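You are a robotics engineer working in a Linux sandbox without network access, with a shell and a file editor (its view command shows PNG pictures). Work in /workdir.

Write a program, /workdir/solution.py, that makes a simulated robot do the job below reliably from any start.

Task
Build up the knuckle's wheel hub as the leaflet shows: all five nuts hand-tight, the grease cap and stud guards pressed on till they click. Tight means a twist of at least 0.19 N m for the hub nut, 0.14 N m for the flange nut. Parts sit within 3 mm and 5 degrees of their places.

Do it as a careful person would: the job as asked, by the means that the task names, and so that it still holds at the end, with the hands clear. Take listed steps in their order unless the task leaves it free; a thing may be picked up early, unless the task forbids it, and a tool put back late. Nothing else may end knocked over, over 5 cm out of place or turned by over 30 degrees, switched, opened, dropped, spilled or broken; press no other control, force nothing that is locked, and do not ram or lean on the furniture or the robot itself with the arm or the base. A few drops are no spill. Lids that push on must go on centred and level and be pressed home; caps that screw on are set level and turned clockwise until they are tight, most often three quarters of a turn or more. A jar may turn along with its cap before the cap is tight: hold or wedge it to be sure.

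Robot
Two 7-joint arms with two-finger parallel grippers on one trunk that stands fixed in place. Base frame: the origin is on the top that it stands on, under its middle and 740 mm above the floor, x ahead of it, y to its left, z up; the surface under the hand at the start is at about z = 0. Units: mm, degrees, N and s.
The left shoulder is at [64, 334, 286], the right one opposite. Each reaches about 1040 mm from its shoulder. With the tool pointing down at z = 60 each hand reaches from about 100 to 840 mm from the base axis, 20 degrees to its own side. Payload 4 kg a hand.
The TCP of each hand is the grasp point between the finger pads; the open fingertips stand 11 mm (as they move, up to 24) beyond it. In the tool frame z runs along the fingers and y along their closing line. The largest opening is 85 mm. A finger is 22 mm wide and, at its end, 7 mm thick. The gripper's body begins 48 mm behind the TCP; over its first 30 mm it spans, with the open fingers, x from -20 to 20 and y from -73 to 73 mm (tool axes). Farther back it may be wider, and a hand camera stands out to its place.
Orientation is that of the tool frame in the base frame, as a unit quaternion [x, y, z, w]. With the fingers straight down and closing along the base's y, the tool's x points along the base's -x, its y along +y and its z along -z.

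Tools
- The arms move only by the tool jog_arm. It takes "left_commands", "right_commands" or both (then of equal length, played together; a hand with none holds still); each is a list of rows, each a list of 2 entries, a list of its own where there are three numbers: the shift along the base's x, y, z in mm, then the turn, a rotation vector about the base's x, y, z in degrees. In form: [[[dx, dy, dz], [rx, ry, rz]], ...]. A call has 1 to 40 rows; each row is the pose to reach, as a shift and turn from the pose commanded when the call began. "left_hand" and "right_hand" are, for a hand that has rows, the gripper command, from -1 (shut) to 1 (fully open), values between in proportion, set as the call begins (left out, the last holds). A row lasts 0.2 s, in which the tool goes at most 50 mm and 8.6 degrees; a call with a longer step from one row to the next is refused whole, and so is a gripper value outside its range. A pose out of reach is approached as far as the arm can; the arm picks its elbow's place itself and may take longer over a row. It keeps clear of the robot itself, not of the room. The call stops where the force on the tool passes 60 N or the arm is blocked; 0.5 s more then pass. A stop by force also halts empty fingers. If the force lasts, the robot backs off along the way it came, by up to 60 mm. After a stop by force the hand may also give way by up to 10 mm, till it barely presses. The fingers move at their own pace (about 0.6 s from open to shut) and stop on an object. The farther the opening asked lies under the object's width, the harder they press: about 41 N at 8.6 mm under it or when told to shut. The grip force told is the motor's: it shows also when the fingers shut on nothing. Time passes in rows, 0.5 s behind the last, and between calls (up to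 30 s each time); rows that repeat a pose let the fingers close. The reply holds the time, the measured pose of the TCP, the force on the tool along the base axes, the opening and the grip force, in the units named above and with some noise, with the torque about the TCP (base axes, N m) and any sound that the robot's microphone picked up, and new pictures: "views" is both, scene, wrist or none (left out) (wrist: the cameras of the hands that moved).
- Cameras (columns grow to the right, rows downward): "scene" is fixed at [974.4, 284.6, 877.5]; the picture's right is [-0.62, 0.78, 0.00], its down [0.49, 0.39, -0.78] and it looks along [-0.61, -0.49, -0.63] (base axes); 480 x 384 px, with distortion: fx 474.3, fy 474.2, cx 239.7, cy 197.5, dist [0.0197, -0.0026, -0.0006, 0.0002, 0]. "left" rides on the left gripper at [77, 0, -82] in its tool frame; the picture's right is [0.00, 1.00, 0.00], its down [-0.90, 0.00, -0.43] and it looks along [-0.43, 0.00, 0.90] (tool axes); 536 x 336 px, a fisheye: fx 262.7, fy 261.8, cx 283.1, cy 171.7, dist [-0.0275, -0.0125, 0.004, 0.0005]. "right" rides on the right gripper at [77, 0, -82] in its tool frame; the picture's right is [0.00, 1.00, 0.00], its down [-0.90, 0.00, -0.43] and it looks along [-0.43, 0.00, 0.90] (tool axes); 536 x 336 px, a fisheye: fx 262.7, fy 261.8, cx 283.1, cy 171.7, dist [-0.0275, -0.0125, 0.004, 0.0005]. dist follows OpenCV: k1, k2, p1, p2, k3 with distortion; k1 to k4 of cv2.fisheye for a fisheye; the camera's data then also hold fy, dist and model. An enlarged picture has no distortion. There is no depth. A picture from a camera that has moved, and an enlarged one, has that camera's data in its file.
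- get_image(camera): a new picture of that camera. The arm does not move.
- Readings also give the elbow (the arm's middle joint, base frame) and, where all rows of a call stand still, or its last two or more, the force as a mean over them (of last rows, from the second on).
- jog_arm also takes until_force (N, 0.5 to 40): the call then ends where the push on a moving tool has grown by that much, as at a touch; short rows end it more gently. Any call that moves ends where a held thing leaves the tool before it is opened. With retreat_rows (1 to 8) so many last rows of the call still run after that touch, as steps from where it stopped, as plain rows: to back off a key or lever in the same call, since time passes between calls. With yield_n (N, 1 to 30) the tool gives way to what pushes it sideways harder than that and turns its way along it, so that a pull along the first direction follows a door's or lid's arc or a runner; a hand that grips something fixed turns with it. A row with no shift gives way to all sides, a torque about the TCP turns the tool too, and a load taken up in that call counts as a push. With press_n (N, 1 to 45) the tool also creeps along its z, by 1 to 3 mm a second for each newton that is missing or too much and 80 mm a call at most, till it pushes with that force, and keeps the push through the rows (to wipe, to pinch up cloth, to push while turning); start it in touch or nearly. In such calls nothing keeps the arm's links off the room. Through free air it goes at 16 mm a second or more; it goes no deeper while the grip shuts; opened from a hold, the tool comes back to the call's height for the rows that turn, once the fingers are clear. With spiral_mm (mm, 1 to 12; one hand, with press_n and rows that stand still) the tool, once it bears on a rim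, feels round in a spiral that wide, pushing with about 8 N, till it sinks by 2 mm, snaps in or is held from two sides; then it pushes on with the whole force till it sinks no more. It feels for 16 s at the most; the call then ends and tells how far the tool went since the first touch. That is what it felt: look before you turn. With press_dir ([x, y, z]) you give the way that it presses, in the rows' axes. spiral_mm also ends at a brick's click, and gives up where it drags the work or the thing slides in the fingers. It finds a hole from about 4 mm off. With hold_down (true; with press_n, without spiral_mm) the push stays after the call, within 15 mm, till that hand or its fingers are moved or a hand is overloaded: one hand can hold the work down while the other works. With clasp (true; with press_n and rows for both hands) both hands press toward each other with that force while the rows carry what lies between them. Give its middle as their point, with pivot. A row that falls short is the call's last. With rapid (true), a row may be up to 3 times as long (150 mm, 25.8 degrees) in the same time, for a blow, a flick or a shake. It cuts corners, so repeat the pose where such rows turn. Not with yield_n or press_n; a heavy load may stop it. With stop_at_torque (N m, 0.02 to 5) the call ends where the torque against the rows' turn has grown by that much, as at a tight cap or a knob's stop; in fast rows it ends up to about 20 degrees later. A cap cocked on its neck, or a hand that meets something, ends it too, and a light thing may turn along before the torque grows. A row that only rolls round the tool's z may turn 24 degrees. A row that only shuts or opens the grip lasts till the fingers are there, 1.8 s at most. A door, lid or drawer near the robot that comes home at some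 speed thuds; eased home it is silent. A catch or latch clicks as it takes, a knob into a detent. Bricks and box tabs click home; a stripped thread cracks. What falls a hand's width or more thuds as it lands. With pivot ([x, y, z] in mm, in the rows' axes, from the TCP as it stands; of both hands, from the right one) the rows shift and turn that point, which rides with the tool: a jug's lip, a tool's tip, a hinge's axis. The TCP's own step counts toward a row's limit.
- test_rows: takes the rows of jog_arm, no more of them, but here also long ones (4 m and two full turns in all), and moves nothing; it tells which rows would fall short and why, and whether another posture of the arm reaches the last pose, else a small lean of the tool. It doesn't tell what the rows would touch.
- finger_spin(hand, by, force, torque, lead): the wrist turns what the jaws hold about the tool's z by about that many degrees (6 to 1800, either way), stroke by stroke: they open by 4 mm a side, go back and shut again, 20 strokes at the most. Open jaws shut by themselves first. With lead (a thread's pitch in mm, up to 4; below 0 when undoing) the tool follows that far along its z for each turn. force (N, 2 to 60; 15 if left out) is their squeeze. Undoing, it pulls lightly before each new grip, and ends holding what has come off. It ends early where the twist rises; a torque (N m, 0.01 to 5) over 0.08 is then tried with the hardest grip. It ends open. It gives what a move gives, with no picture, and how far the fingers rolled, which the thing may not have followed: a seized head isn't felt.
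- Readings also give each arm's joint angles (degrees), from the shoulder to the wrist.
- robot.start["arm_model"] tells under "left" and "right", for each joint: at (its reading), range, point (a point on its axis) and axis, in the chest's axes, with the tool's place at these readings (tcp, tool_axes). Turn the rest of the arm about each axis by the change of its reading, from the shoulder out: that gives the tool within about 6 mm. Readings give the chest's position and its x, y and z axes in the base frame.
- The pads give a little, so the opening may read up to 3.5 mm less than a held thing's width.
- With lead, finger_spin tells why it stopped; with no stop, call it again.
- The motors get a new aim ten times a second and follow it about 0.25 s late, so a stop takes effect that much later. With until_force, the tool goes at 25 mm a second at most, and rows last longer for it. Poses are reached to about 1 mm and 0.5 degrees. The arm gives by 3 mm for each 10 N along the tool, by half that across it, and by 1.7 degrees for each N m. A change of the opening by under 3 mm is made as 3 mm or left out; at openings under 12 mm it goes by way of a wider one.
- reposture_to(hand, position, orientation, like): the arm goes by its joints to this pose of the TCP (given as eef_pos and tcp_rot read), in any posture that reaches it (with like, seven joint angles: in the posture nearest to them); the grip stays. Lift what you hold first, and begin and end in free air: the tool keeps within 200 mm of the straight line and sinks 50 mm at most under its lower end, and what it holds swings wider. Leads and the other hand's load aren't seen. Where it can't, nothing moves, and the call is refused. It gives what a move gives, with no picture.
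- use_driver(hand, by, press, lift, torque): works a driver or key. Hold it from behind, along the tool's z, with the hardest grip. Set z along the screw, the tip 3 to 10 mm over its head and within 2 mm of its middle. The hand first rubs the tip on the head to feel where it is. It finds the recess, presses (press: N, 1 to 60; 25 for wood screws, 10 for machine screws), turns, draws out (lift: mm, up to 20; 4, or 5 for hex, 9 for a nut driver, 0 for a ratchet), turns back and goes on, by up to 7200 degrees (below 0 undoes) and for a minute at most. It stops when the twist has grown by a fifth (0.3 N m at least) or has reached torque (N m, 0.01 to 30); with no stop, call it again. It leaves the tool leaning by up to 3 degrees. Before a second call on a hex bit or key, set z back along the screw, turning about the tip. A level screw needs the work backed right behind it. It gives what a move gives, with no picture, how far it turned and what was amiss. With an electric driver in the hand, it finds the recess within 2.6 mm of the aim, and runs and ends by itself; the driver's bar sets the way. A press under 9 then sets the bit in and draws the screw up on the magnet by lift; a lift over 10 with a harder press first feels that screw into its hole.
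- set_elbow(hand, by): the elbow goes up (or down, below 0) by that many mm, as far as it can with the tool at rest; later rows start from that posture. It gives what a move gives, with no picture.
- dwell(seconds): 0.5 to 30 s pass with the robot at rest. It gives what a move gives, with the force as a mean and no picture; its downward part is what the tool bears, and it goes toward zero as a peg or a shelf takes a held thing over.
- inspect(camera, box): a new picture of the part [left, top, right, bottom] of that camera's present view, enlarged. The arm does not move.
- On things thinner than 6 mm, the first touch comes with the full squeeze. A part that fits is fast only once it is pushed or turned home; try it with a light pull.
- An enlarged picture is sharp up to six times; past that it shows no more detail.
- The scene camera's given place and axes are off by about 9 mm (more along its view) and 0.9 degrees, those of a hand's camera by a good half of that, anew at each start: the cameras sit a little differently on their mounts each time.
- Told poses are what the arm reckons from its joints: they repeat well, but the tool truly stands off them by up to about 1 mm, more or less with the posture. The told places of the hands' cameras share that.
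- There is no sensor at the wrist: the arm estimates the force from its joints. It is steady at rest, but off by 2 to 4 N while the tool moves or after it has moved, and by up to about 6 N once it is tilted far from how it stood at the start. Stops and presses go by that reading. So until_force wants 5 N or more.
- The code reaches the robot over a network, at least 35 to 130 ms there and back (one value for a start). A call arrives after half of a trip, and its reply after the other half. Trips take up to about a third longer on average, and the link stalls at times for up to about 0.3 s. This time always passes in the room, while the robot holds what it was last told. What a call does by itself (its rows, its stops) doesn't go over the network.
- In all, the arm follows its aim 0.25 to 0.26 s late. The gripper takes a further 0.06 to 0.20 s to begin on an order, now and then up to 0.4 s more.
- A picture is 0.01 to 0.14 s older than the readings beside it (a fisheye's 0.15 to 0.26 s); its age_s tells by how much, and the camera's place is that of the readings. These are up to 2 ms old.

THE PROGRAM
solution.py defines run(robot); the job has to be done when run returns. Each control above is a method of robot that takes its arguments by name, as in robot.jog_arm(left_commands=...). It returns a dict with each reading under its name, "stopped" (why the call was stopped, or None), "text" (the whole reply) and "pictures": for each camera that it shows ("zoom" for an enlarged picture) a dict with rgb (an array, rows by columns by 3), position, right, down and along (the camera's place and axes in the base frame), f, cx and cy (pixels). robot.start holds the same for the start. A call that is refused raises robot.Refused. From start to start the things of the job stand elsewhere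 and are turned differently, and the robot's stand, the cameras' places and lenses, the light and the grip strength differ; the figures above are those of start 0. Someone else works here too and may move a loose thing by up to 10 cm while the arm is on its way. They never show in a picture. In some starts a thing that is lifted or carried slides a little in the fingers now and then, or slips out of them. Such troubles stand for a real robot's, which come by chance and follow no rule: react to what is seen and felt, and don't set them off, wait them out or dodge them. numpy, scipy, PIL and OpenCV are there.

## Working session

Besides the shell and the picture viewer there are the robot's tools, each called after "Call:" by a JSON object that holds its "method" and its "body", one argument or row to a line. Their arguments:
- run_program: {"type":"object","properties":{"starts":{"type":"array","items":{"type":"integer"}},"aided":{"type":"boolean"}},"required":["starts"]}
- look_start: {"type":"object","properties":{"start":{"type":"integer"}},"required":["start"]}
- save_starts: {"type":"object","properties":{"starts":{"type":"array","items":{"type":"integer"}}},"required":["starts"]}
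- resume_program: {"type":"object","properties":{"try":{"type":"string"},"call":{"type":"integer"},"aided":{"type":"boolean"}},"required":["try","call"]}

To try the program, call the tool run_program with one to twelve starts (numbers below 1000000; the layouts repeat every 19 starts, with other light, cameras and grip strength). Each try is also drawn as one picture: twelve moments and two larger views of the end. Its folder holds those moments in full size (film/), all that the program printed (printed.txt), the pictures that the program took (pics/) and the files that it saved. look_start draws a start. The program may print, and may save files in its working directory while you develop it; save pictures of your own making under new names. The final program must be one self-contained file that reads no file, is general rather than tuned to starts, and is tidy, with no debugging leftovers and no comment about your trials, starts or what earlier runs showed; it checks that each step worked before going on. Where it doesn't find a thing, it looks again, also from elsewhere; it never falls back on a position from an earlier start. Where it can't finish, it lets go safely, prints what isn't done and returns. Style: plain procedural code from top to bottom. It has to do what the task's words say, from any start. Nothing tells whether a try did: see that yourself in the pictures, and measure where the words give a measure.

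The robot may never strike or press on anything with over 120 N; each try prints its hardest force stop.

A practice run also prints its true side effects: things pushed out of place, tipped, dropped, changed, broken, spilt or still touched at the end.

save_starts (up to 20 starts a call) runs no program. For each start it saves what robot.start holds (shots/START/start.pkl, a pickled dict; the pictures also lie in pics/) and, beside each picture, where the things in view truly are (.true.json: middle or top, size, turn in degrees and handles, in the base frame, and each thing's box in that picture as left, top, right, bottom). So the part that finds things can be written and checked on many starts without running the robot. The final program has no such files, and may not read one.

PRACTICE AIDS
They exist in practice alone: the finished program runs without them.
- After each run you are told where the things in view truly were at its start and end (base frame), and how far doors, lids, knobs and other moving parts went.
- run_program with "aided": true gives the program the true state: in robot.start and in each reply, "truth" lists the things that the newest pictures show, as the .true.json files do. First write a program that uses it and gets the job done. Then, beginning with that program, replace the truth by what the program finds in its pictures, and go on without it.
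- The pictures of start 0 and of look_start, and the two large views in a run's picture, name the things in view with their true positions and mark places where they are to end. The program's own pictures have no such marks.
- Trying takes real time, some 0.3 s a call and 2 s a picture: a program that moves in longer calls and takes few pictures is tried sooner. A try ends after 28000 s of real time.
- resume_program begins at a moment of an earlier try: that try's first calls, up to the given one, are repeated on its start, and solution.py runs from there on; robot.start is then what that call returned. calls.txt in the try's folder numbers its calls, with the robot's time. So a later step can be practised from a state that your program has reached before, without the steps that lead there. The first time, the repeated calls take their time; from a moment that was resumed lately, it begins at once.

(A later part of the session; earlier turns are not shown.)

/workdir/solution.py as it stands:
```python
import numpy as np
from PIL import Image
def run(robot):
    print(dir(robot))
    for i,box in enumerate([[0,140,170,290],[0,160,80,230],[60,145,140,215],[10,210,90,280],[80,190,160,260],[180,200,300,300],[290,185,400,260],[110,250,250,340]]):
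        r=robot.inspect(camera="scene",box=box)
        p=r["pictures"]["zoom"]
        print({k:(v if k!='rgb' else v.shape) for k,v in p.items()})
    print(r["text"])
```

View /workdir/v/b.png

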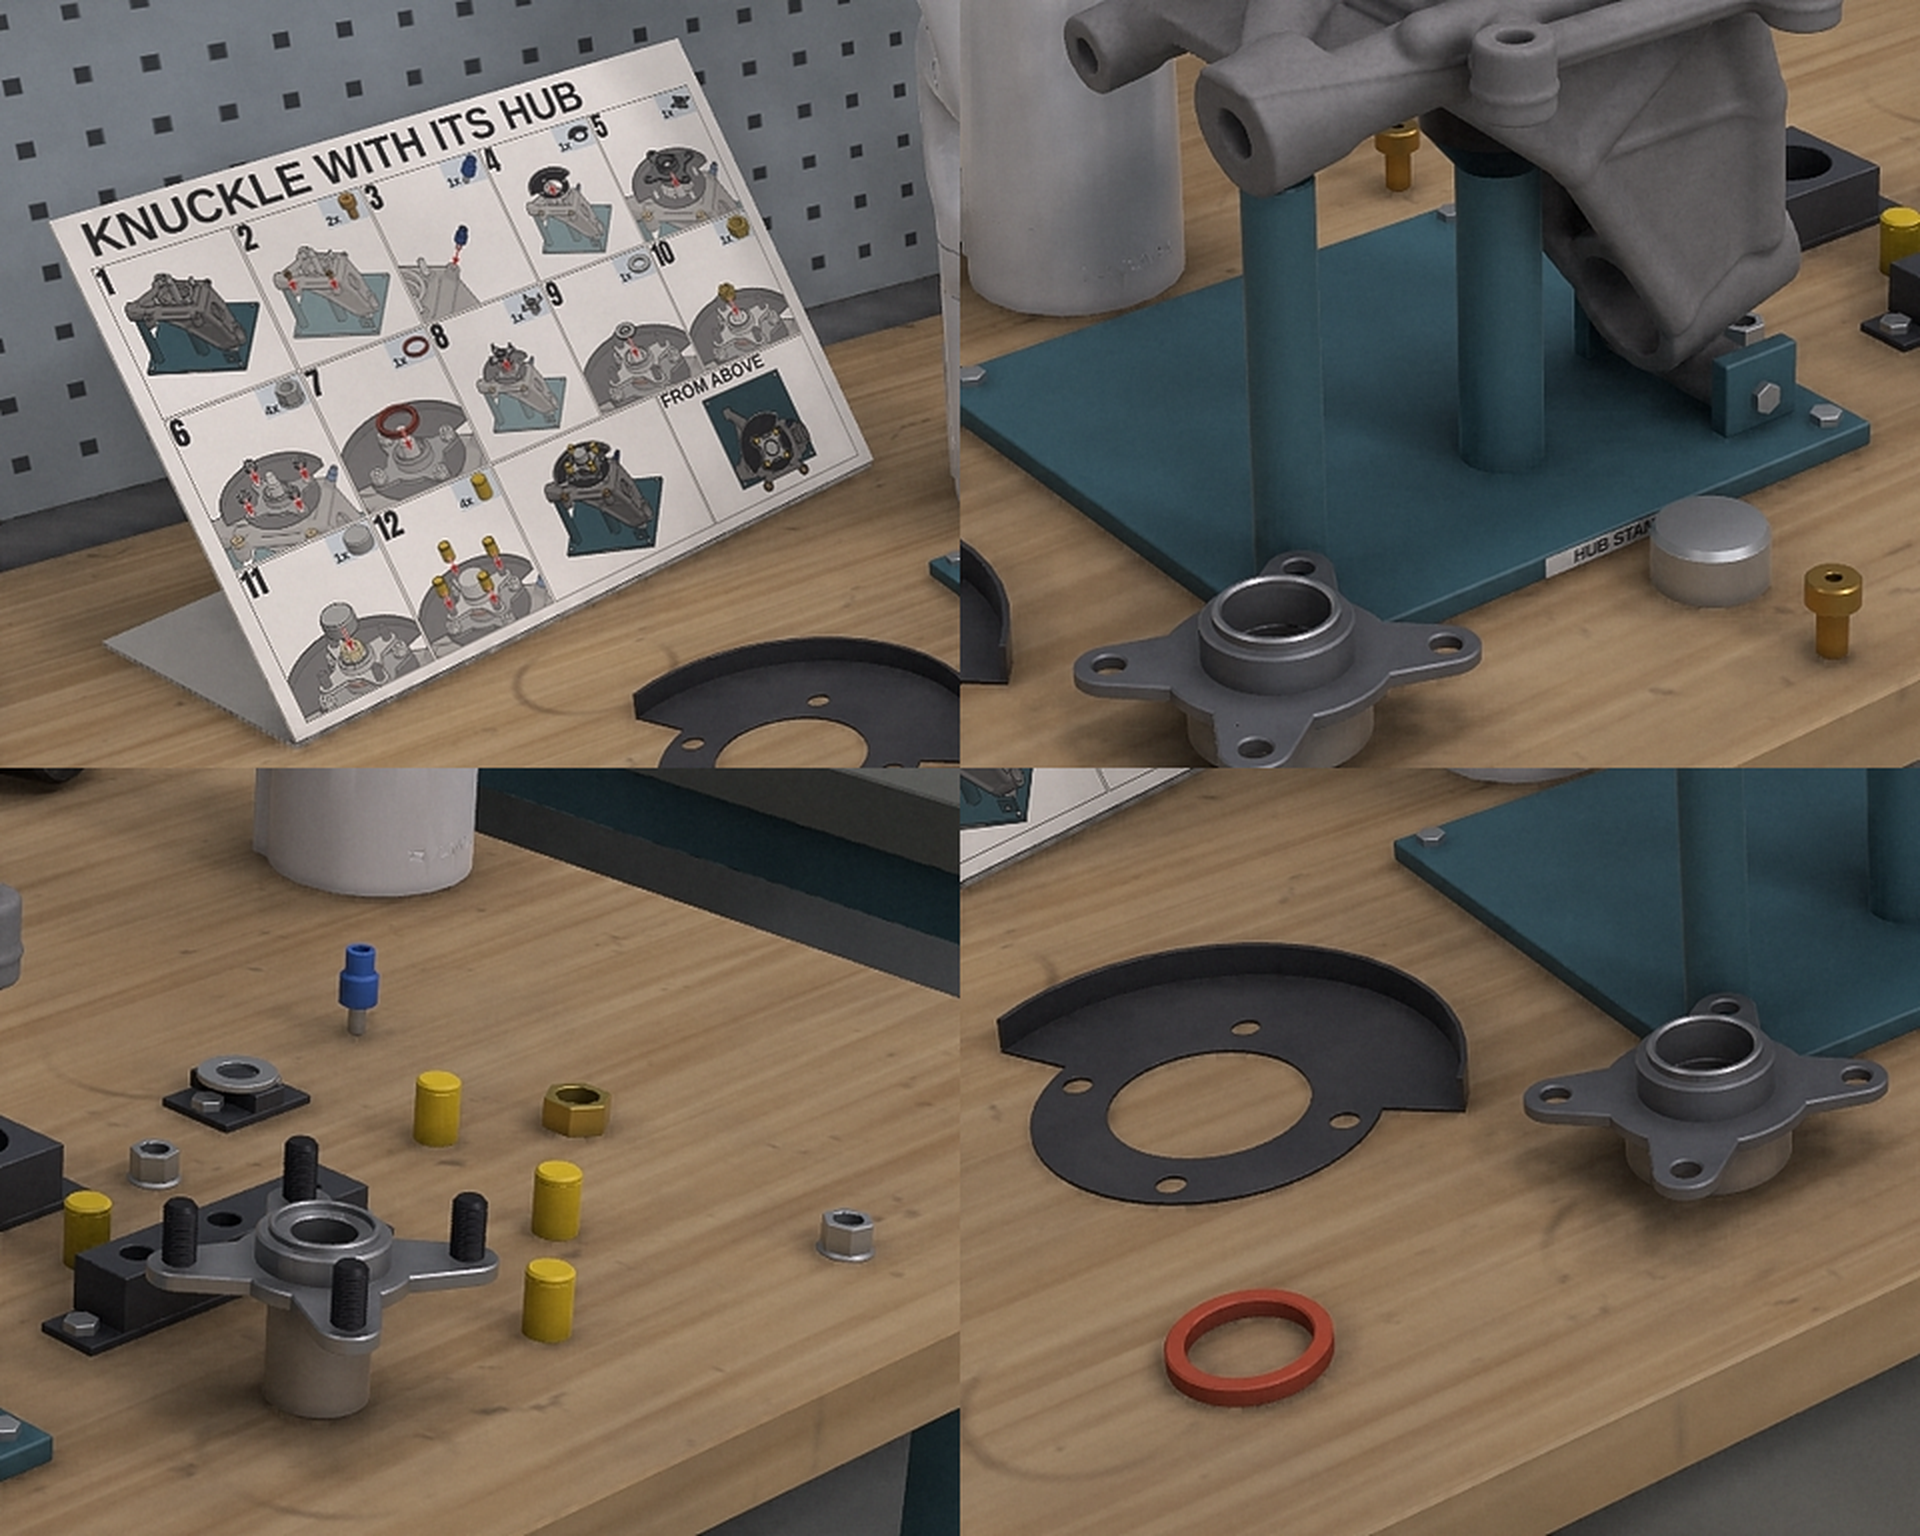

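View /workdir/v/scenes_a.png

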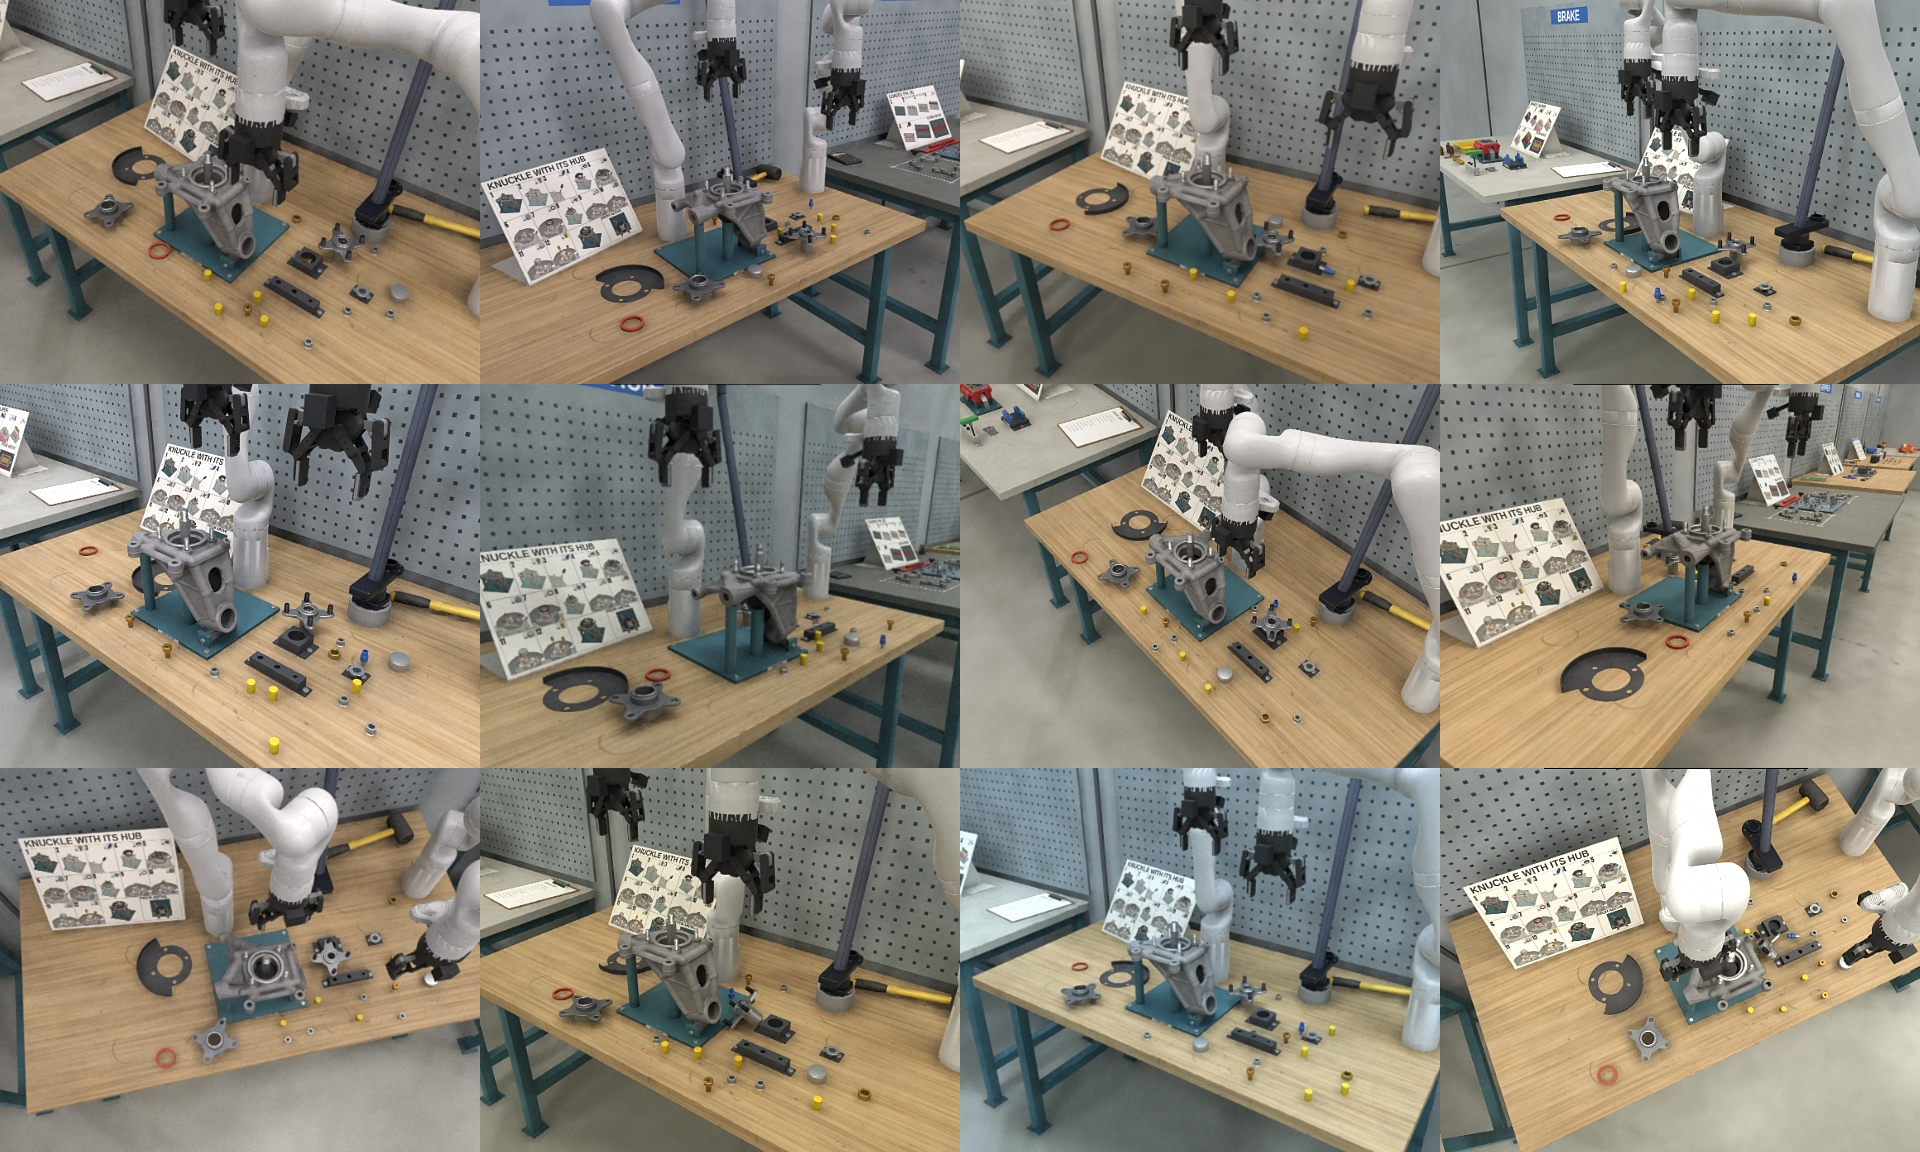

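```bash
cd /workdir; python3 - <<'EOF'
import json,collections
D=collections.defaultdict(list)
for s in range(19):
    T={}
    for c in ['scene','right','left']:
        for t in json.load(open(f'shots/{s}/pics/000_{c}.true.json'))['things']:
            T[(t['name'],tuple(t['centre']))]=t
    print(s,len(T),collections.Counter(k[0] for k in T))
    for k,t in T.items(): D[k[0]].append((s,t['centre'],t['yaw'],t['tilt'],t['foot_top_z']))
for n,l in D.items():
    print(n)
    for e in l: print('   ',e)
EOF
```

```text
0 16 Counter({'flange nut': 4, 'guide bush': 2, 'stud guard': 2, 'splash shield': 1, 'bearing unit': 1, 'grease seal': 1, 'wheel hub': 1, 'hub washer': 1, 'speed sensor': 1, 'hub nut': 1, 'grease cap': 1})
1 16 Counter({'flange nut': 4, 'guide bush': 2, 'stud guard': 2, 'splash shield': 1, 'bearing unit': 1, 'grease seal': 1, 'wheel hub': 1, 'hub washer': 1, 'speed sensor': 1, 'hub nut': 1, 'grease cap': 1})
2 16 Counter({'flange nut': 4, 'guide bush': 2, 'stud guard': 2, 'splash shield': 1, 'bearing unit': 1, 'grease seal': 1, 'wheel hub': 1, 'hub washer': 1, 'speed sensor': 1, 'hub nut': 1, 'grease cap': 1})
3 16 Counter({'flange nut': 4, 'guide bush': 2, 'stud guard': 2, 'splash shield': 1, 'bearing unit': 1, 'grease seal': 1, 'wheel hub': 1, 'hub washer': 1, 'speed sensor': 1, 'hub nut': 1, 'grease cap': 1})
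4 16 Counter({'flange nut': 4, 'guide bush': 2, 'stud guard': 2, 'splash shield': 1, 'bearing unit': 1, 'grease seal': 1, 'wheel hub': 1, 'hub washer': 1, 'speed sensor': 1, 'hub nut': 1, 'grease cap': 1})
5 16 Counter({'flange nut': 4, 'guide bush': 2, 'stud guard': 2, 'splash shield': 1, 'bearing unit': 1, 'grease seal': 1, 'wheel hub': 1, 'hub washer': 1, 'speed sensor': 1, 'hub nut': 1, 'grease cap': 1})
6 16 Counter({'flange nut': 4, 'guide bush': 2, 'stud guard': 2, 'splash shield': 1, 'bearing unit': 1, 'grease seal': 1, 'wheel hub': 1, 'hub washer': 1, 'speed sensor': 1, 'hub nut': 1, 'grease cap': 1})
7 16 Counter({'flange nut': 4, 'guide bush': 2, 'stud guard': 2, 'splash shield': 1, 'bearing unit': 1, 'grease seal': 1, 'wheel hub': 1, 'hub washer': 1, 'speed sensor': 1, 'hub nut': 1, 'grease cap': 1})
8 16 Counter({'flange nut': 4, 'guide bush': 2, 'stud guard': 2, 'splash shield': 1, 'bearing unit': 1, 'grease seal': 1, 'wheel hub': 1, 'hub washer': 1, 'speed sensor': 1, 'hub nut': 1, 'grease cap': 1})
9 16 Counter({'flange nut': 4, 'guide bush': 2, 'stud guard': 2, 'splash shield': 1, 'bearing unit': 1, 'grease seal': 1, 'wheel hub': 1, 'hub washer': 1, 'speed sensor': 1, 'hub nut': 1, 'grease cap': 1})
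10 16 Counter({'flange nut': 4, 'guide bush': 2, 'stud guard': 2, 'splash shield': 1, 'bearing unit': 1, 'grease seal': 1, 'wheel hub': 1, 'hub washer': 1, 'speed sensor': 1, 'hub nut': 1, 'grease cap': 1})
11 16 Counter({'flange nut': 4, 'guide bush': 2, 'stud guard': 2, 'splash shield': 1, 'bearing unit': 1, 'grease seal': 1, 'wheel hub': 1, 'hub washer': 1, 'speed sensor': 1, 'hub nut': 1, 'grease cap': 1})
12 16 Counter({'flange nut': 4, 'guide bush': 2, 'stud guard': 2, 'splash shield': 1, 'bearing unit': 1, 'grease seal': 1, 'wheel hub': 1, 'hub washer': 1, 'speed sensor': 1, 'hub nut': 1, 'grease cap': 1})
13 16 Counter({'flange nut': 4, 'guide bush': 2, 'stud guard': 2, 'splash shield': 1, 'bearing unit': 1, 'grease seal': 1, 'wheel hub': 1, 'hub washer': 1, 'speed sensor': 1, 'hub nut': 1, 'grease cap': 1})
14 16 Counter({'flange nut': 4, 'guide bush': 2, 'stud guard': 2, 'splash shield': 1, 'bearing unit': 1, 'grease seal': 1, 'wheel hub': 1, 'hub washer': 1, 'speed sensor': 1, 'hub nut': 1, 'grease cap': 1})
15 16 Counter({'flange nut': 4, 'guide bush': 2, 'stud guard': 2, 'splash shield': 1, 'bearing unit': 1, 'grease seal': 1, 'wheel hub': 1, 'hub washer': 1, 'speed sensor': 1, 'hub nut': 1, 'grease cap': 1})
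16 16 Counter({'flange nut': 4, 'guide bush': 2, 'stud guard': 2, 'splash shield': 1, 'bearing unit': 1, 'grease seal': 1, 'wheel hub': 1, 'hub washer': 1, 'speed sensor': 1, 'hub nut': 1, 'grease cap': 1})
17 16 Counter({'flange nut': 4, 'guide bush': 2, 'stud guard': 2, 'splash shield': 1, 'bearing unit': 1, 'grease seal': 1, 'wheel hub': 1, 'hub washer': 1, 'speed sensor': 1, 'hub nut': 1, 'grease cap': 1})
18 16 Counter({'flange nut': 4, 'guide bush': 2, 'stud guard': 2, 'splash shield': 1, 'bearing unit': 1, 'grease seal': 1, 'wheel hub': 1, 'hub washer': 1, 'speed sensor': 1, 'hub nut': 1, 'grease cap': 1})
splash shield
    (0, [198.0, -703.0, 8.0], -178.0, 0, [0.0, 16.0])
    (1, [242.0, -581.0, 8.0], -2.0, 0, [0.0, 16.0])
    (2, [217.0, -626.0, 8.0], -30.0, 0, [0.0, 16.0])
    (3, [237.0, -557.0, 8.0], 13.0, 0, [0.0, 16.0])
    (4, [217.0, -525.0, 8.0], -178.0, 0, [0.0, 16.0])
    (5, [187.0, -693.0, 8.0], -6.0, 0, [0.0, 16.0])
    (6, [217.0, -703.0, 8.0], -74.0, 0, [0.0, 16.0])
    (7, [307.0, -697.0, 8.0], 30.0, 0, [0.0, 16.0])
    (8, [173.0, -528.0, 8.0], 146.0, 0, [0.0, 16.0])
    (9, [159.0, -603.0, 8.0], -69.0, 0, [0.0, 16.0])
    (10, [220.0, -582.0, 8.0], 29.0, 0, [0.0, 16.0])
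    (11, [178.0, -582.0, 8.0], -83.0, 0, [0.0, 16.0])
    (12, [225.0, -552.0, 8.0], 124.0, 0, [0.0, 16.0])
    (13, [225.0, -696.0, 8.0], -62.0, 0, [0.0, 16.0])
    (14, [218.0, -541.0, 8.0], -98.0, 0, [0.0, 16.0])
    (15, [178.0, -684.0, 8.0], 35.0, 0, [0.0, 16.0])
    (16, [260.0, -685.0, 8.0], -95.0, 0, [0.0, 16.0])
    (17, [193.0, -532.0, 8.0], 71.0, 0, [0.0, 16.0])
    (18, [246.0, -597.0, 8.0], -180.0, 0, [0.0, 16.0])
bearing unit
    (0, [407.0, -584.0, 24.0], 10.0, 0, [0.0, 48.0])
    (1, [405.0, -465.0, 24.0], -82.0, 0, [0.0, 48.0])
    (2, [310.0, -400.0, 24.0], -60.0, 0, [0.0, 48.0])
    (3, [437.0, -494.0, 24.0], 120.0, 0, [0.0, 48.0])
    (4, [408.0, -538.0, 24.0], -10.0, 0, [0.0, 48.0])
    (5, [353.0, -647.0, 24.0], -97.0, 0, [0.0, 48.0])
    (6, [419.0, -533.0, 24.0], 117.0, 0, [0.0, 48.0])
    (7, [235.0, -472.0, 24.0], 32.0, 0, [0.0, 48.0])
    (8, [433.0, -414.0, 24.0], -72.0, 0, [0.0, 48.0])
    (9, [438.0, -487.0, 24.0], 114.0, 0, [0.0, 48.0])
    (10, [421.0, -583.0, 24.0], 146.0, 0, [0.0, 48.0])
    (11, [375.0, -564.0, 24.0], -172.0, 0, [0.0, 48.0])
    (12, [432.0, -491.0, 24.0], 41.0, 0, [0.0, 48.0])
    (13, [435.0, -463.0, 24.0], 180.0, 0, [0.0, 48.0])
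    (14, [406.0, -541.0, 24.0], -67.0, 0, [0.0, 48.0])
    (15, [336.0, -484.0, 24.0], -75.0, 0, [0.0, 48.0])
    (16, [407.0, -507.0, 24.0], 156.0, 0, [0.0, 48.0])
    (17, [407.0, -520.0, 24.0], 20.0, 0, [0.0, 48.0])
    (18, [412.0, -616.0, 24.0], -169.0, 0, [0.0, 48.0])
grease seal
    (0, [415.0, -385.0, 4.0], -122.0, 0, [0.0, 8.0])
    (1, [410.0, -659.0, 4.0], 4.0, 0, [0.0, 8.0])
    (2, [396.0, -636.0, 4.0], -118.0, 0, [0.0, 8.0])
    (3, [380.0, -749.0, 4.0], 117.0, 0, [0.0, 8.0])
    (4, [254.0, -824.0, 4.0], 84.0, 0, [0.0, 8.0])
    (5, [241.0, -545.0, 4.0], -72.0, 0, [0.0, 8.0])
    (6, [466.0, -699.0, 4.0], 128.0, 0, [0.0, 8.0])
    (7, [366.0, -509.0, 4.0], 168.0, 0, [0.0, 8.0])
    (8, [447.0, -559.0, 4.0], -64.0, 0, [0.0, 8.0])
    (9, [407.0, -620.0, 4.0], -104.0, 0, [0.0, 8.0])
    (10, [263.0, -753.0, 4.0], 73.0, 0, [0.0, 8.0])
    (11, [416.0, -712.0, 4.0], -168.0, 0, [0.0, 8.0])
    (12, [444.0, -682.0, 4.0], 132.0, 0, [0.0, 8.0])
    (13, [417.0, -355.0, 4.0], -177.0, 0, [0.0, 8.0])
    (14, [389.0, -731.0, 4.0], -132.0, 0, [0.0, 8.0])
    (15, [422.0, -758.0, 4.0], -25.0, 0, [0.0, 8.0])
    (16, [436.0, -731.0, 4.0], 146.0, 0, [0.0, 8.0])
    (17, [404.0, -687.0, 4.0], -125.0, 0, [0.0, 8.0])
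    (18, [433.0, -471.0, 4.0], 35.0, 0, [0.0, 8.0])
wheel hub
    (0, [144.0, -14.0, 38.0], 0.0, 0, [0.0, 76.0])
    (1, [409.0, -74.0, 38.0], 98.0, 0, [0.0, 76.0])
    (2, [233.0, -56.0, 38.0], 175.0, 0, [0.0, 76.0])
    (3, [155.0, -88.0, 38.0], -64.0, 0, [0.0, 76.0])
    (4, [155.0, -77.0, 38.0], -7.0, 0, [0.0, 76.0])
    (5, [130.0, -139.0, 38.0], -159.0, 0, [0.0, 76.0])
    (6, [215.0, -65.0, 42.0], 90.0, 0, [4.0, 80.0])
    (7, [108.0, -138.0, 38.0], 58.0, 0, [0.0, 76.0])
    (8, [263.0, -30.0, 38.0], -52.0, 0, [0.0, 76.0])
    (9, [226.0, -140.0, 36.0], 22.0, 53, [-29.0, 101.0])
    (10, [163.0, -148.0, 38.0], -6.0, 0, [0.0, 76.0])
    (11, [273.0, -127.0, 36.0], 49.0, 54, [-29.0, 101.0])
    (12, [219.0, 34.0, 34.0], 108.0, 59, [-25.0, 93.0])
    (13, [165.0, -96.0, 38.0], -60.0, 0, [0.0, 76.0])
    (14, [205.0, -129.0, 38.0], 175.0, 0, [0.0, 76.0])
    (15, [138.0, -89.0, 38.0], -155.0, 0, [0.0, 76.0])
    (16, [339.0, 187.0, 38.0], -108.0, 0, [0.0, 76.0])
    (17, [145.0, 49.0, 38.0], 19.0, 0, [0.0, 76.0])
    (18, [81.0, -125.0, 38.0], -73.0, 0, [0.0, 76.0])
hub washer
    (0, [215.0, 85.0, 14.0], 90.0, 0, [12.0, 15.0])
    (1, [215.0, 85.0, 14.0], 90.0, 0, [12.0, 15.0])
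    (2, [215.0, 185.0, 14.0], 90.0, 0, [12.0, 15.0])
    (3, [215.0, 85.0, 14.0], 90.0, 0, [12.0, 15.0])
    (4, [215.0, 85.0, 14.0], 90.0, 0, [12.0, 15.0])
    (5, [215.0, 85.0, 14.0], 90.0, 0, [12.0, 15.0])
    (6, [215.0, 85.0, 14.0], 90.0, 0, [12.0, 15.0])
    (7, [215.0, 85.0, 14.0], 90.0, 0, [12.0, 15.0])
    (8, [215.0, 135.0, 14.0], 90.0, 0, [12.0, 15.0])
    (9, [215.0, 85.0, 14.0], 90.0, 0, [12.0, 15.0])
    (10, [215.0, 85.0, 14.0], 90.0, 0, [12.0, 15.0])
    (11, [215.0, 85.0, 14.0], 90.0, 0, [12.0, 15.0])
    (12, [215.0, 85.0, 14.0], 90.0, 0, [12.0, 15.0])
    (13, [215.0, 85.0, 14.0], 90.0, 0, [12.0, 15.0])
    (14, [215.0, 85.0, 14.0], 90.0, 0, [12.0, 15.0])
    (15, [215.0, 85.0, 14.0], 90.0, 0, [12.0, 15.0])
    (16, [215.0, 85.0, 14.0], 90.0, 0, [12.0, 15.0])
    (17, [215.0, 135.0, 14.0], 90.0, 0, [12.0, 15.0])
    (18, [215.0, 85.0, 14.0], 90.0, 0, [12.0, 15.0])
guide bush
    (0, [215.0, -68.0, 13.0], 42.0, 79, [-2.0, 27.0])
    (0, [430.0, -90.0, 15.0], 27.0, 0, [0.0, 30.0])
    (1, [485.0, -288.0, 15.0], -124.0, 0, [0.0, 30.0])
    (1, [80.0, -175.0, 15.0], 135.0, 0, [0.0, 30.0])
    (2, [471.0, -332.0, 15.0], 17.0, 0, [0.0, 30.0])
    (2, [479.0, -217.0, 15.0], 103.0, 0, [0.0, 30.0])
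    (3, [368.0, -128.0, 15.0], -26.0, 0, [0.0, 30.0])
    (3, [458.0, 37.0, 15.0], -165.0, 0, [0.0, 30.0])
    (4, [415.0, -398.0, 15.0], 55.0, 0, [0.0, 30.0])
    (4, [432.0, -247.0, 15.0], 112.0, 0, [0.0, 30.0])
    (5, [440.0, 167.0, 15.0], -62.0, 0, [0.0, 30.0])
    (5, [469.0, -143.0, 15.0], 118.0, 0, [0.0, 30.0])
    (6, [91.0, -11.0, 15.0], -142.0, 0, [0.0, 30.0])
    (6, [423.0, -285.0, 15.0], -59.0, 0, [0.0, 30.0])
    (7, [462.0, -317.0, 15.0], 97.0, 0, [0.0, 30.0])
    (7, [256.0, -128.0, 15.0], 103.0, 0, [0.0, 30.0])
    (8, [293.0, 166.0, 15.0], -140.0, 0, [0.0, 30.0])
    (8, [381.0, 142.0, 15.0], -5.0, 0, [0.0, 30.0])
    (9, [475.0, -77.0, 15.0], 52.0, 0, [0.0, 30.0])
    (9, [57.0, -239.0, 15.0], -178.0, 0, [0.0, 30.0])
    (10, [270.0, 35.0, 15.0], 25.0, 0, [0.0, 30.0])
    (10, [458.0, 30.0, 15.0], -90.0, 0, [0.0, 30.0])
    (11, [475.0, -37.0, 15.0], 87.0, 0, [0.0, 30.0])
    (11, [384.0, 8.0, 15.0], -15.0, 0, [0.0, 30.0])
    (12, [354.0, -136.0, 15.0], 124.0, 0, [0.0, 30.0])
    (12, [144.0, 149.0, 15.0], -73.0, 0, [0.0, 30.0])
    (13, [190.0, 12.0, 15.0], 7.0, 0, [0.0, 30.0])
    (13, [481.0, 33.0, 15.0], -176.0, 0, [0.0, 30.0])
    (14, [193.0, 28.0, 15.0], 153.0, 0, [0.0, 30.0])
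    (14, [149.0, 173.0, 15.0], -59.0, 0, [0.0, 30.0])
    (15, [480.0, 24.0, 15.0], -107.0, 0, [0.0, 30.0])
    (15, [400.0, 4.0, 15.0], -130.0, 0, [0.0, 30.0])
    (16, [387.0, -84.0, 15.0], 91.0, 0, [0.0, 30.0])
    (16, [91.0, -59.0, 15.0], -142.0, 0, [0.0, 30.0])
    (17, [101.0, -40.0, 15.0], 60.0, 0, [0.0, 30.0])
    (17, [180.0, -51.0, 15.0], -29.0, 0, [0.0, 30.0])
    (18, [282.0, 16.0, 15.0], -24.0, 0, [0.0, 30.0])
    (18, [171.0, 17.0, 15.0], -124.0, 0, [0.0, 30.0])
speed sensor
    (0, [233.0, -256.0, 29.0], 48.0, 0, [10.0, 48.0])
    (1, [195.0, 176.0, 19.0], 60.0, 0, [0.0, 38.0])
    (2, [224.0, 87.0, 8.0], -6.0, 90, [-2.0, 18.0])
    (3, [466.0, -26.0, 19.0], -54.0, 0, [0.0, 38.0])
    (4, [176.0, 80.0, 19.0], -168.0, 0, [0.0, 38.0])
    (5, [494.0, 7.0, 19.0], -141.0, 0, [0.0, 38.0])
    (6, [130.0, -127.0, 19.0], 178.0, 0, [0.0, 38.0])
    (7, [486.0, 11.0, 19.0], 171.0, 0, [0.0, 38.0])
    (8, [183.0, -275.0, 29.0], -55.0, 0, [10.0, 48.0])
    (9, [173.0, -221.0, 29.0], -165.0, 0, [10.0, 48.0])
    (10, [211.0, 52.0, 19.0], 73.0, 0, [0.0, 38.0])
    (11, [267.0, -20.0, 8.0], 153.0, 90, [-2.0, 18.0])
    (12, [205.0, -283.0, 29.0], -10.0, 0, [10.0, 48.0])
    (13, [392.0, -195.0, 19.0], -62.0, 0, [0.0, 38.0])
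    (14, [293.0, 80.0, 19.0], -6.0, 0, [0.0, 38.0])
    (15, [329.0, 98.0, 19.0], 148.0, 0, [0.0, 38.0])
    (16, [200.0, 124.0, 19.0], -53.0, 0, [0.0, 38.0])
    (17, [222.0, -75.0, 19.0], -49.0, 0, [0.0, 38.0])
    (18, [283.0, -36.0, 19.0], -68.0, 0, [0.0, 38.0])
flange nut
    (0, [410.0, 57.0, 7.0], -166.0, 0, [0.0, 13.0])
    (0, [65.0, 47.0, 7.0], -114.0, 0, [0.0, 13.0])
    (0, [283.0, 83.0, 7.0], 135.0, 0, [0.0, 13.0])
    (0, [229.0, 162.0, 7.0], -125.0, 0, [0.0, 13.0])
    (1, [158.0, -145.0, 7.0], 40.0, 0, [0.0, 13.0])
    (1, [244.0, 10.0, 7.0], -170.0, 0, [0.0, 13.0])
    (1, [294.0, -160.0, 7.0], -123.0, 0, [0.0, 13.0])
    (1, [450.0, 162.0, 7.0], -13.0, 0, [0.0, 13.0])
    (2, [324.0, 204.0, 7.0], 96.0, 0, [0.0, 13.0])
    (2, [147.0, 56.0, 7.0], -140.0, 0, [0.0, 13.0])
    (2, [394.0, -24.0, 7.0], 12.0, 0, [0.0, 13.0])
    (2, [443.0, 19.0, 7.0], -72.0, 0, [0.0, 13.0])
    (3, [450.0, -30.0, 7.0], 50.0, 0, [0.0, 13.0])
    (3, [449.0, -263.0, 7.0], -8.0, 0, [0.0, 13.0])
    (3, [363.0, 60.0, 7.0], -30.0, 0, [0.0, 13.0])
    (3, [276.0, 151.0, 7.0], -137.0, 0, [0.0, 13.0])
    (4, [330.0, 176.0, 7.0], -127.0, 0, [0.0, 13.0])
    (4, [301.0, 105.0, 7.0], 1.0, 0, [0.0, 13.0])
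    (4, [404.0, -135.0, 7.0], -180.0, 0, [0.0, 13.0])
    (4, [144.0, 7.0, 7.0], -119.0, 0, [0.0, 13.0])
    (5, [198.0, 196.0, 7.0], -108.0, 0, [0.0, 13.0])
    (5, [259.0, 39.0, 7.0], 71.0, 0, [0.0, 13.0])
    (5, [378.0, 60.0, 7.0], 10.0, 0, [0.0, 13.0])
    (5, [416.0, -314.0, 7.0], -169.0, 0, [0.0, 13.0])
    (6, [181.0, -163.0, 7.0], 113.0, 0, [0.0, 13.0])
    (6, [354.0, 169.0, 7.0], 26.0, 0, [0.0, 13.0])
    (6, [434.0, -231.0, 7.0], -117.0, 0, [0.0, 13.0])
    (6, [496.0, -240.0, 7.0], -155.0, 0, [0.0, 13.0])
    (7, [457.0, -402.0, 7.0], 164.0, 0, [0.0, 13.0])
    (7, [437.0, -104.0, 7.0], -48.0, 0, [0.0, 13.0])
    (7, [462.0, -245.0, 7.0], -146.0, 0, [0.0, 13.0])
    (7, [374.0, -153.0, 7.0], 106.0, 0, [0.0, 13.0])
    (8, [391.0, 42.0, 7.0], 24.0, 0, [0.0, 13.0])
    (8, [469.0, -208.0, 7.0], -61.0, 0, [0.0, 13.0])
    (8, [459.0, -138.0, 7.0], -115.0, 0, [0.0, 13.0])
    (8, [470.0, 134.0, 7.0], -114.0, 0, [0.0, 13.0])
    (9, [403.0, 5.0, 7.0], 91.0, 0, [0.0, 13.0])
    (9, [25.0, -141.0, 7.0], 39.0, 0, [0.0, 13.0])
    (9, [414.0, -274.0, 7.0], -102.0, 0, [0.0, 13.0])
    (9, [425.0, -53.0, 7.0], 155.0, 0, [0.0, 13.0])
    (10, [70.0, -87.0, 7.0], -137.0, 0, [0.0, 13.0])
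    (10, [287.0, -54.0, 7.0], 28.0, 0, [0.0, 13.0])
    (10, [396.0, 14.0, 7.0], 155.0, 0, [0.0, 13.0])
    (10, [460.0, -291.0, 7.0], 53.0, 0, [0.0, 13.0])
    (11, [105.0, -89.0, 7.0], 52.0, 0, [0.0, 13.0])
    (11, [365.0, 242.0, 7.0], 62.0, 0, [0.0, 13.0])
    (11, [288.0, 152.0, 7.0], -128.0, 0, [0.0, 13.0])
    (11, [286.0, 41.0, 7.0], 126.0, 0, [0.0, 13.0])
    (12, [154.0, -112.0, 7.0], -106.0, 0, [0.0, 13.0])
    (12, [346.0, 178.0, 7.0], 4.0, 0, [0.0, 13.0])
    (12, [431.0, -366.0, 7.0], 138.0, 0, [0.0, 13.0])
    (12, [468.0, -273.0, 7.0], -92.0, 0, [0.0, 13.0])
    (13, [277.0, 22.0, 7.0], -117.0, 0, [0.0, 13.0])
    (13, [483.0, -33.0, 7.0], -121.0, 0, [0.0, 13.0])
    (13, [119.0, 69.0, 7.0], -130.0, 0, [0.0, 13.0])
    (13, [381.0, 154.0, 7.0], -11.0, 0, [0.0, 13.0])
    (14, [379.0, -77.0, 7.0], -164.0, 0, [0.0, 13.0])
    (14, [121.0, 21.0, 7.0], 89.0, 0, [0.0, 13.0])
    (14, [348.0, 170.0, 7.0], -138.0, 0, [0.0, 13.0])
    (14, [371.0, -155.0, 7.0], 31.0, 0, [0.0, 13.0])
    (15, [405.0, 67.0, 7.0], 150.0, 0, [0.0, 13.0])
    (15, [129.0, 47.0, 7.0], -25.0, 0, [0.0, 13.0])
    (15, [401.0, -356.0, 7.0], -173.0, 0, [0.0, 13.0])
    (15, [462.0, 131.0, 7.0], -179.0, 0, [0.0, 13.0])
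    (16, [347.0, 68.0, 7.0], -57.0, 0, [0.0, 13.0])
    (16, [159.0, -165.0, 7.0], -104.0, 0, [0.0, 13.0])
    (16, [374.0, -24.0, 7.0], 91.0, 0, [0.0, 13.0])
    (16, [431.0, -203.0, 7.0], -100.0, 0, [0.0, 13.0])
    (17, [458.0, -86.0, 7.0], -158.0, 0, [0.0, 13.0])
    (17, [475.0, -270.0, 7.0], 136.0, 0, [0.0, 13.0])
    (17, [367.0, 107.0, 7.0], 113.0, 0, [0.0, 13.0])
    (17, [404.0, -202.0, 7.0], -133.0, 0, [0.0, 13.0])
    (18, [457.0, -329.0, 7.0], 135.0, 0, [0.0, 13.0])
    (18, [379.0, -46.0, 7.0], 167.0, 0, [0.0, 13.0])
    (18, [462.0, -248.0, 7.0], -121.0, 0, [0.0, 13.0])
    (18, [379.0, -161.0, 7.0], 75.0, 0, [0.0, 13.0])
hub nut
    (0, [91.0, -177.0, 7.0], 164.0, 0, [0.0, 13.0])
    (1, [314.0, 173.0, 7.0], -91.0, 0, [0.0, 13.0])
    (2, [48.0, 82.0, 7.0], -22.0, 0, [0.0, 13.0])
    (3, [274.0, 236.0, 7.0], 107.0, 0, [0.0, 13.0])
    (4, [192.0, 20.0, 7.0], -29.0, 0, [0.0, 13.0])
    (5, [273.0, -144.0, 7.0], -32.0, 0, [0.0, 13.0])
    (6, [414.0, 116.0, 7.0], -122.0, 0, [0.0, 13.0])
    (7, [402.0, 160.0, 7.0], -145.0, 0, [0.0, 13.0])
    (8, [97.0, 236.0, 7.0], 171.0, 0, [0.0, 13.0])
    (9, [302.0, 193.0, 7.0], -173.0, 0, [0.0, 13.0])
    (10, [320.0, 222.0, 7.0], 129.0, 0, [0.0, 13.0])
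    (11, [195.0, 170.0, 7.0], -158.0, 0, [0.0, 13.0])
    (12, [399.0, 77.0, 7.0], 106.0, 0, [0.0, 13.0])
    (13, [381.0, -97.0, 7.0], 75.0, 0, [0.0, 13.0])
    (14, [498.0, 21.0, 7.0], -1.0, 0, [0.0, 13.0])
    (15, [460.0, -316.0, 7.0], 87.0, 0, [0.0, 13.0])
    (16, [143.0, -71.0, 7.0], -148.0, 0, [0.0, 13.0])
    (17, [129.0, 184.0, 7.0], 112.0, 0, [0.0, 13.0])
    (18, [111.0, 58.0, 7.0], 141.0, 0, [0.0, 13.0])
grease cap
    (0, [166.0, 154.0, 12.0], 96.0, 0, [0.0, 24.0])
    (1, [420.0, -288.0, 12.0], -62.0, 0, [0.0, 24.0])
    (2, [84.0, -101.0, 12.0], 161.0, 0, [0.0, 24.0])
    (3, [430.0, -194.0, 12.0], 43.0, 0, [0.0, 24.0])
    (4, [129.0, 137.0, 12.0], 36.0, 0, [0.0, 24.0])
    (5, [423.0, -28.0, 12.0], -119.0, 0, [0.0, 24.0])
    (6, [408.0, -44.0, 12.0], 21.0, 0, [0.0, 24.0])
    (7, [144.0, 5.0, 12.0], -1.0, 0, [0.0, 24.0])
    (8, [381.0, 254.0, 12.0], -72.0, 0, [0.0, 24.0])
    (9, [307.0, 90.0, 12.0], -56.0, 0, [0.0, 24.0])
    (10, [420.0, -142.0, 12.0], -161.0, 0, [0.0, 24.0])
    (11, [412.0, 77.0, 12.0], -25.0, 0, [0.0, 24.0])
    (12, [480.0, -108.0, 12.0], -148.0, 0, [0.0, 24.0])
    (13, [422.0, 73.0, 12.0], 60.0, 0, [0.0, 24.0])
    (14, [235.0, 225.0, 12.0], -11.0, 0, [0.0, 24.0])
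    (15, [429.0, 181.0, 12.0], 85.0, 0, [0.0, 24.0])
    (16, [251.0, -150.0, 12.0], -71.0, 0, [0.0, 24.0])
    (17, [286.0, 261.0, 12.0], 146.0, 0, [0.0, 24.0])
    (18, [319.0, 132.0, 12.0], 112.0, 0, [0.0, 24.0])
stud guard
    (0, [406.0, -228.0, 13.0], 37.0, 0, [0.0, 26.0])
    (0, [384.0, -97.0, 13.0], -113.0, 0, [0.0, 26.0])
    (1, [281.0, -61.0, 13.0], 10.0, 0, [0.0, 26.0])
    (1, [373.0, 92.0, 13.0], 174.0, 0, [0.0, 26.0])
    (2, [455.0, 103.0, 13.0], 42.0, 0, [0.0, 26.0])
    (2, [431.0, -72.0, 13.0], -147.0, 0, [0.0, 26.0])
    (3, [389.0, 8.0, 13.0], 82.0, 0, [0.0, 26.0])
    (3, [358.0, 185.0, 13.0], 176.0, 0, [0.0, 26.0])
    (4, [381.0, -2.0, 13.0], 29.0, 0, [0.0, 26.0])
    (4, [393.0, -47.0, 13.0], 64.0, 0, [0.0, 26.0])
    (5, [166.0, 46.0, 13.0], -98.0, 0, [0.0, 26.0])
    (5, [395.0, -140.0, 13.0], 101.0, 0, [0.0, 26.0])
    (6, [442.0, -368.0, 13.0], 137.0, 0, [0.0, 26.0])
    (6, [459.0, -164.0, 13.0], -102.0, 0, [0.0, 26.0])
    (7, [248.0, 9.0, 13.0], 66.0, 0, [0.0, 26.0])
    (7, [469.0, -189.0, 13.0], -15.0, 0, [0.0, 26.0])
    (8, [56.0, -101.0, 13.0], -89.0, 0, [0.0, 26.0])
    (8, [450.0, 10.0, 13.0], -96.0, 0, [0.0, 26.0])
    (9, [388.0, 127.0, 13.0], 44.0, 0, [0.0, 26.0])
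    (9, [431.0, -233.0, 13.0], -82.0, 0, [0.0, 26.0])
    (10, [378.0, 238.0, 13.0], 75.0, 0, [0.0, 26.0])
    (10, [297.0, 100.0, 13.0], 67.0, 0, [0.0, 26.0])
    (11, [459.0, -166.0, 13.0], -147.0, 0, [0.0, 26.0])
    (11, [421.0, -257.0, 13.0], -73.0, 0, [0.0, 26.0])
    (12, [455.0, -196.0, 13.0], 44.0, 0, [0.0, 26.0])
    (12, [394.0, -185.0, 13.0], 124.0, 0, [0.0, 26.0])
    (13, [323.0, -142.0, 13.0], -55.0, 0, [0.0, 26.0])
    (13, [424.0, -56.0, 13.0], 173.0, 0, [0.0, 26.0])
    (14, [301.0, -142.0, 13.0], 95.0, 0, [0.0, 26.0])
    (14, [428.0, 1.0, 13.0], 12.0, 0, [0.0, 26.0])
    (15, [135.0, 8.0, 13.0], 169.0, 0, [0.0, 26.0])
    (15, [360.0, -135.0, 13.0], -39.0, 0, [0.0, 26.0])
    (16, [477.0, -93.0, 13.0], 27.0, 0, [0.0, 26.0])
    (16, [448.0, -259.0, 13.0], -1.0, 0, [0.0, 26.0])
    (17, [395.0, -47.0, 13.0], -81.0, 0, [0.0, 26.0])
    (17, [259.0, -61.0, 13.0], 180.0, 0, [0.0, 26.0])
    (18, [445.0, -134.0, 13.0], 149.0, 0, [0.0, 26.0])
    (18, [265.0, -166.0, 13.0], 111.0, 0, [0.0, 26.0])
```

View /workdir/v/scenes_b.png

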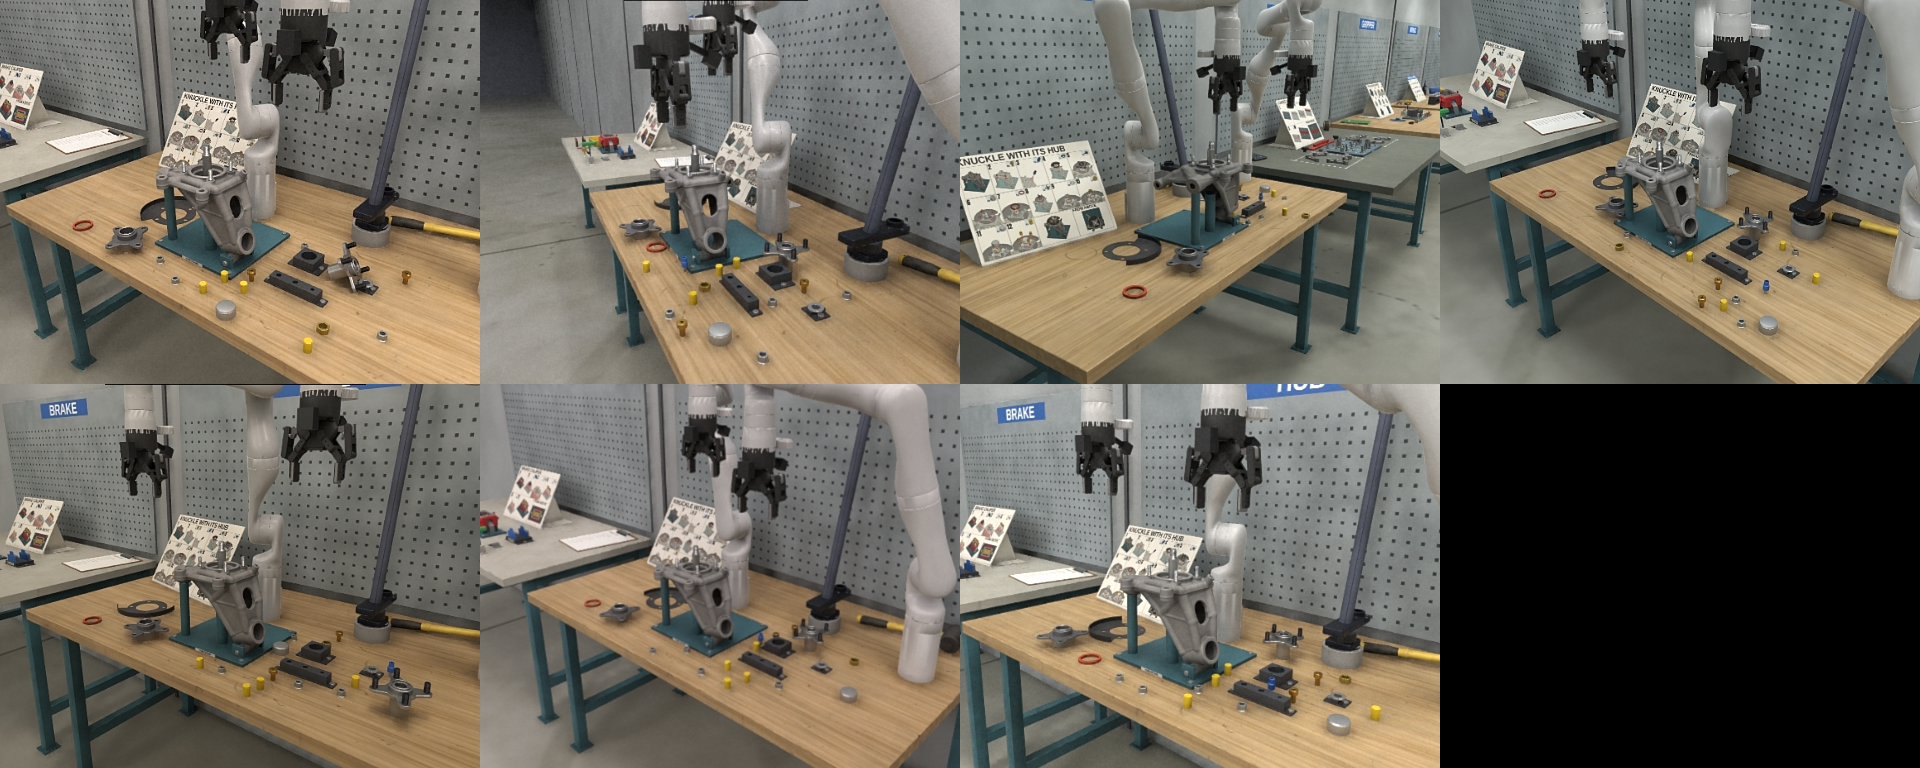

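```bash
mkdir -p /workdir/dev; cd /workdir; cat > dev/base0.py <<'EOF'
import numpy as np, pickle, time
from scipy.spatial.transform import Rotation as Rot
S={}
LOG=[]
def note(r):
    S.update({k:v for k,v in r.items() if k!='pictures'})
    return r
def pose(h):
    return np.array(S[h+'_eef_pos'],float), Rot.from_quat(S[h+'_tcp_rot'])
DOWN=Rot.from_quat([0,1,0,0])
def down(yaw=0,tilt=0):
    return Rot.from_euler('z',yaw,degrees=True)*Rot.from_euler('y',tilt,degrees=True)*DOWN
def move(robot,h,p,R=None,step=45,**kw):
    p0,R0=pose(h)
    R=R0 if R is None else R
    d=np.array(p,float)-p0; rv=(R*R0.inv()).as_rotvec(degrees=True)
    n=int(max(1,np.ceil(np.linalg.norm(d)/step),np.ceil(np.linalg.norm(rv)/8)))
    rows=[[list(map(float,d*(i+1)/n)),list(map(float,rv*(i+1)/n))] for i in range(n)]
    return note(robot.jog_arm(**{h+'_commands':rows},**kw))
def shot(robot,h,box=None,tag=''):
    r=robot.get_image(camera=h) if box is None else robot.inspect(camera=h,box=[int(round(b)) for b in box])
    p=r['pictures'][h if box is None else 'zoom']
    LOG.append(dict(tag=tag,hand=h,pic=p,state=dict(S),box=box))
    return p
def dump(name='log.pkl'):
    pickle.dump(LOG,open(name,'wb'))
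EOF
cat dev/base0.py > solution.py; cat >> solution.py <<'EOF'
def run(robot):
    note(robot.start)
    r=move(robot,'left',[350,200,400]); print(r['text']); print(r.keys())
    r=move(robot,'right',[270,-290,400],down(0)); print(r['text'])
    r=robot.get_image(camera='right'); print(r['text'], r.keys())
    for yaw,c in [(0,[270,-290,380]),(0,[230,-290,330]),(90,[300,-310,330]),(-90,[300,-270,330])]:
        r=move(robot,'right',c,down(yaw)); print(r['text'])
        shot(robot,'right')
        shot(robot,'right',[170,40,400,190])
    dump()
EOF
```

```text
(no output)
```

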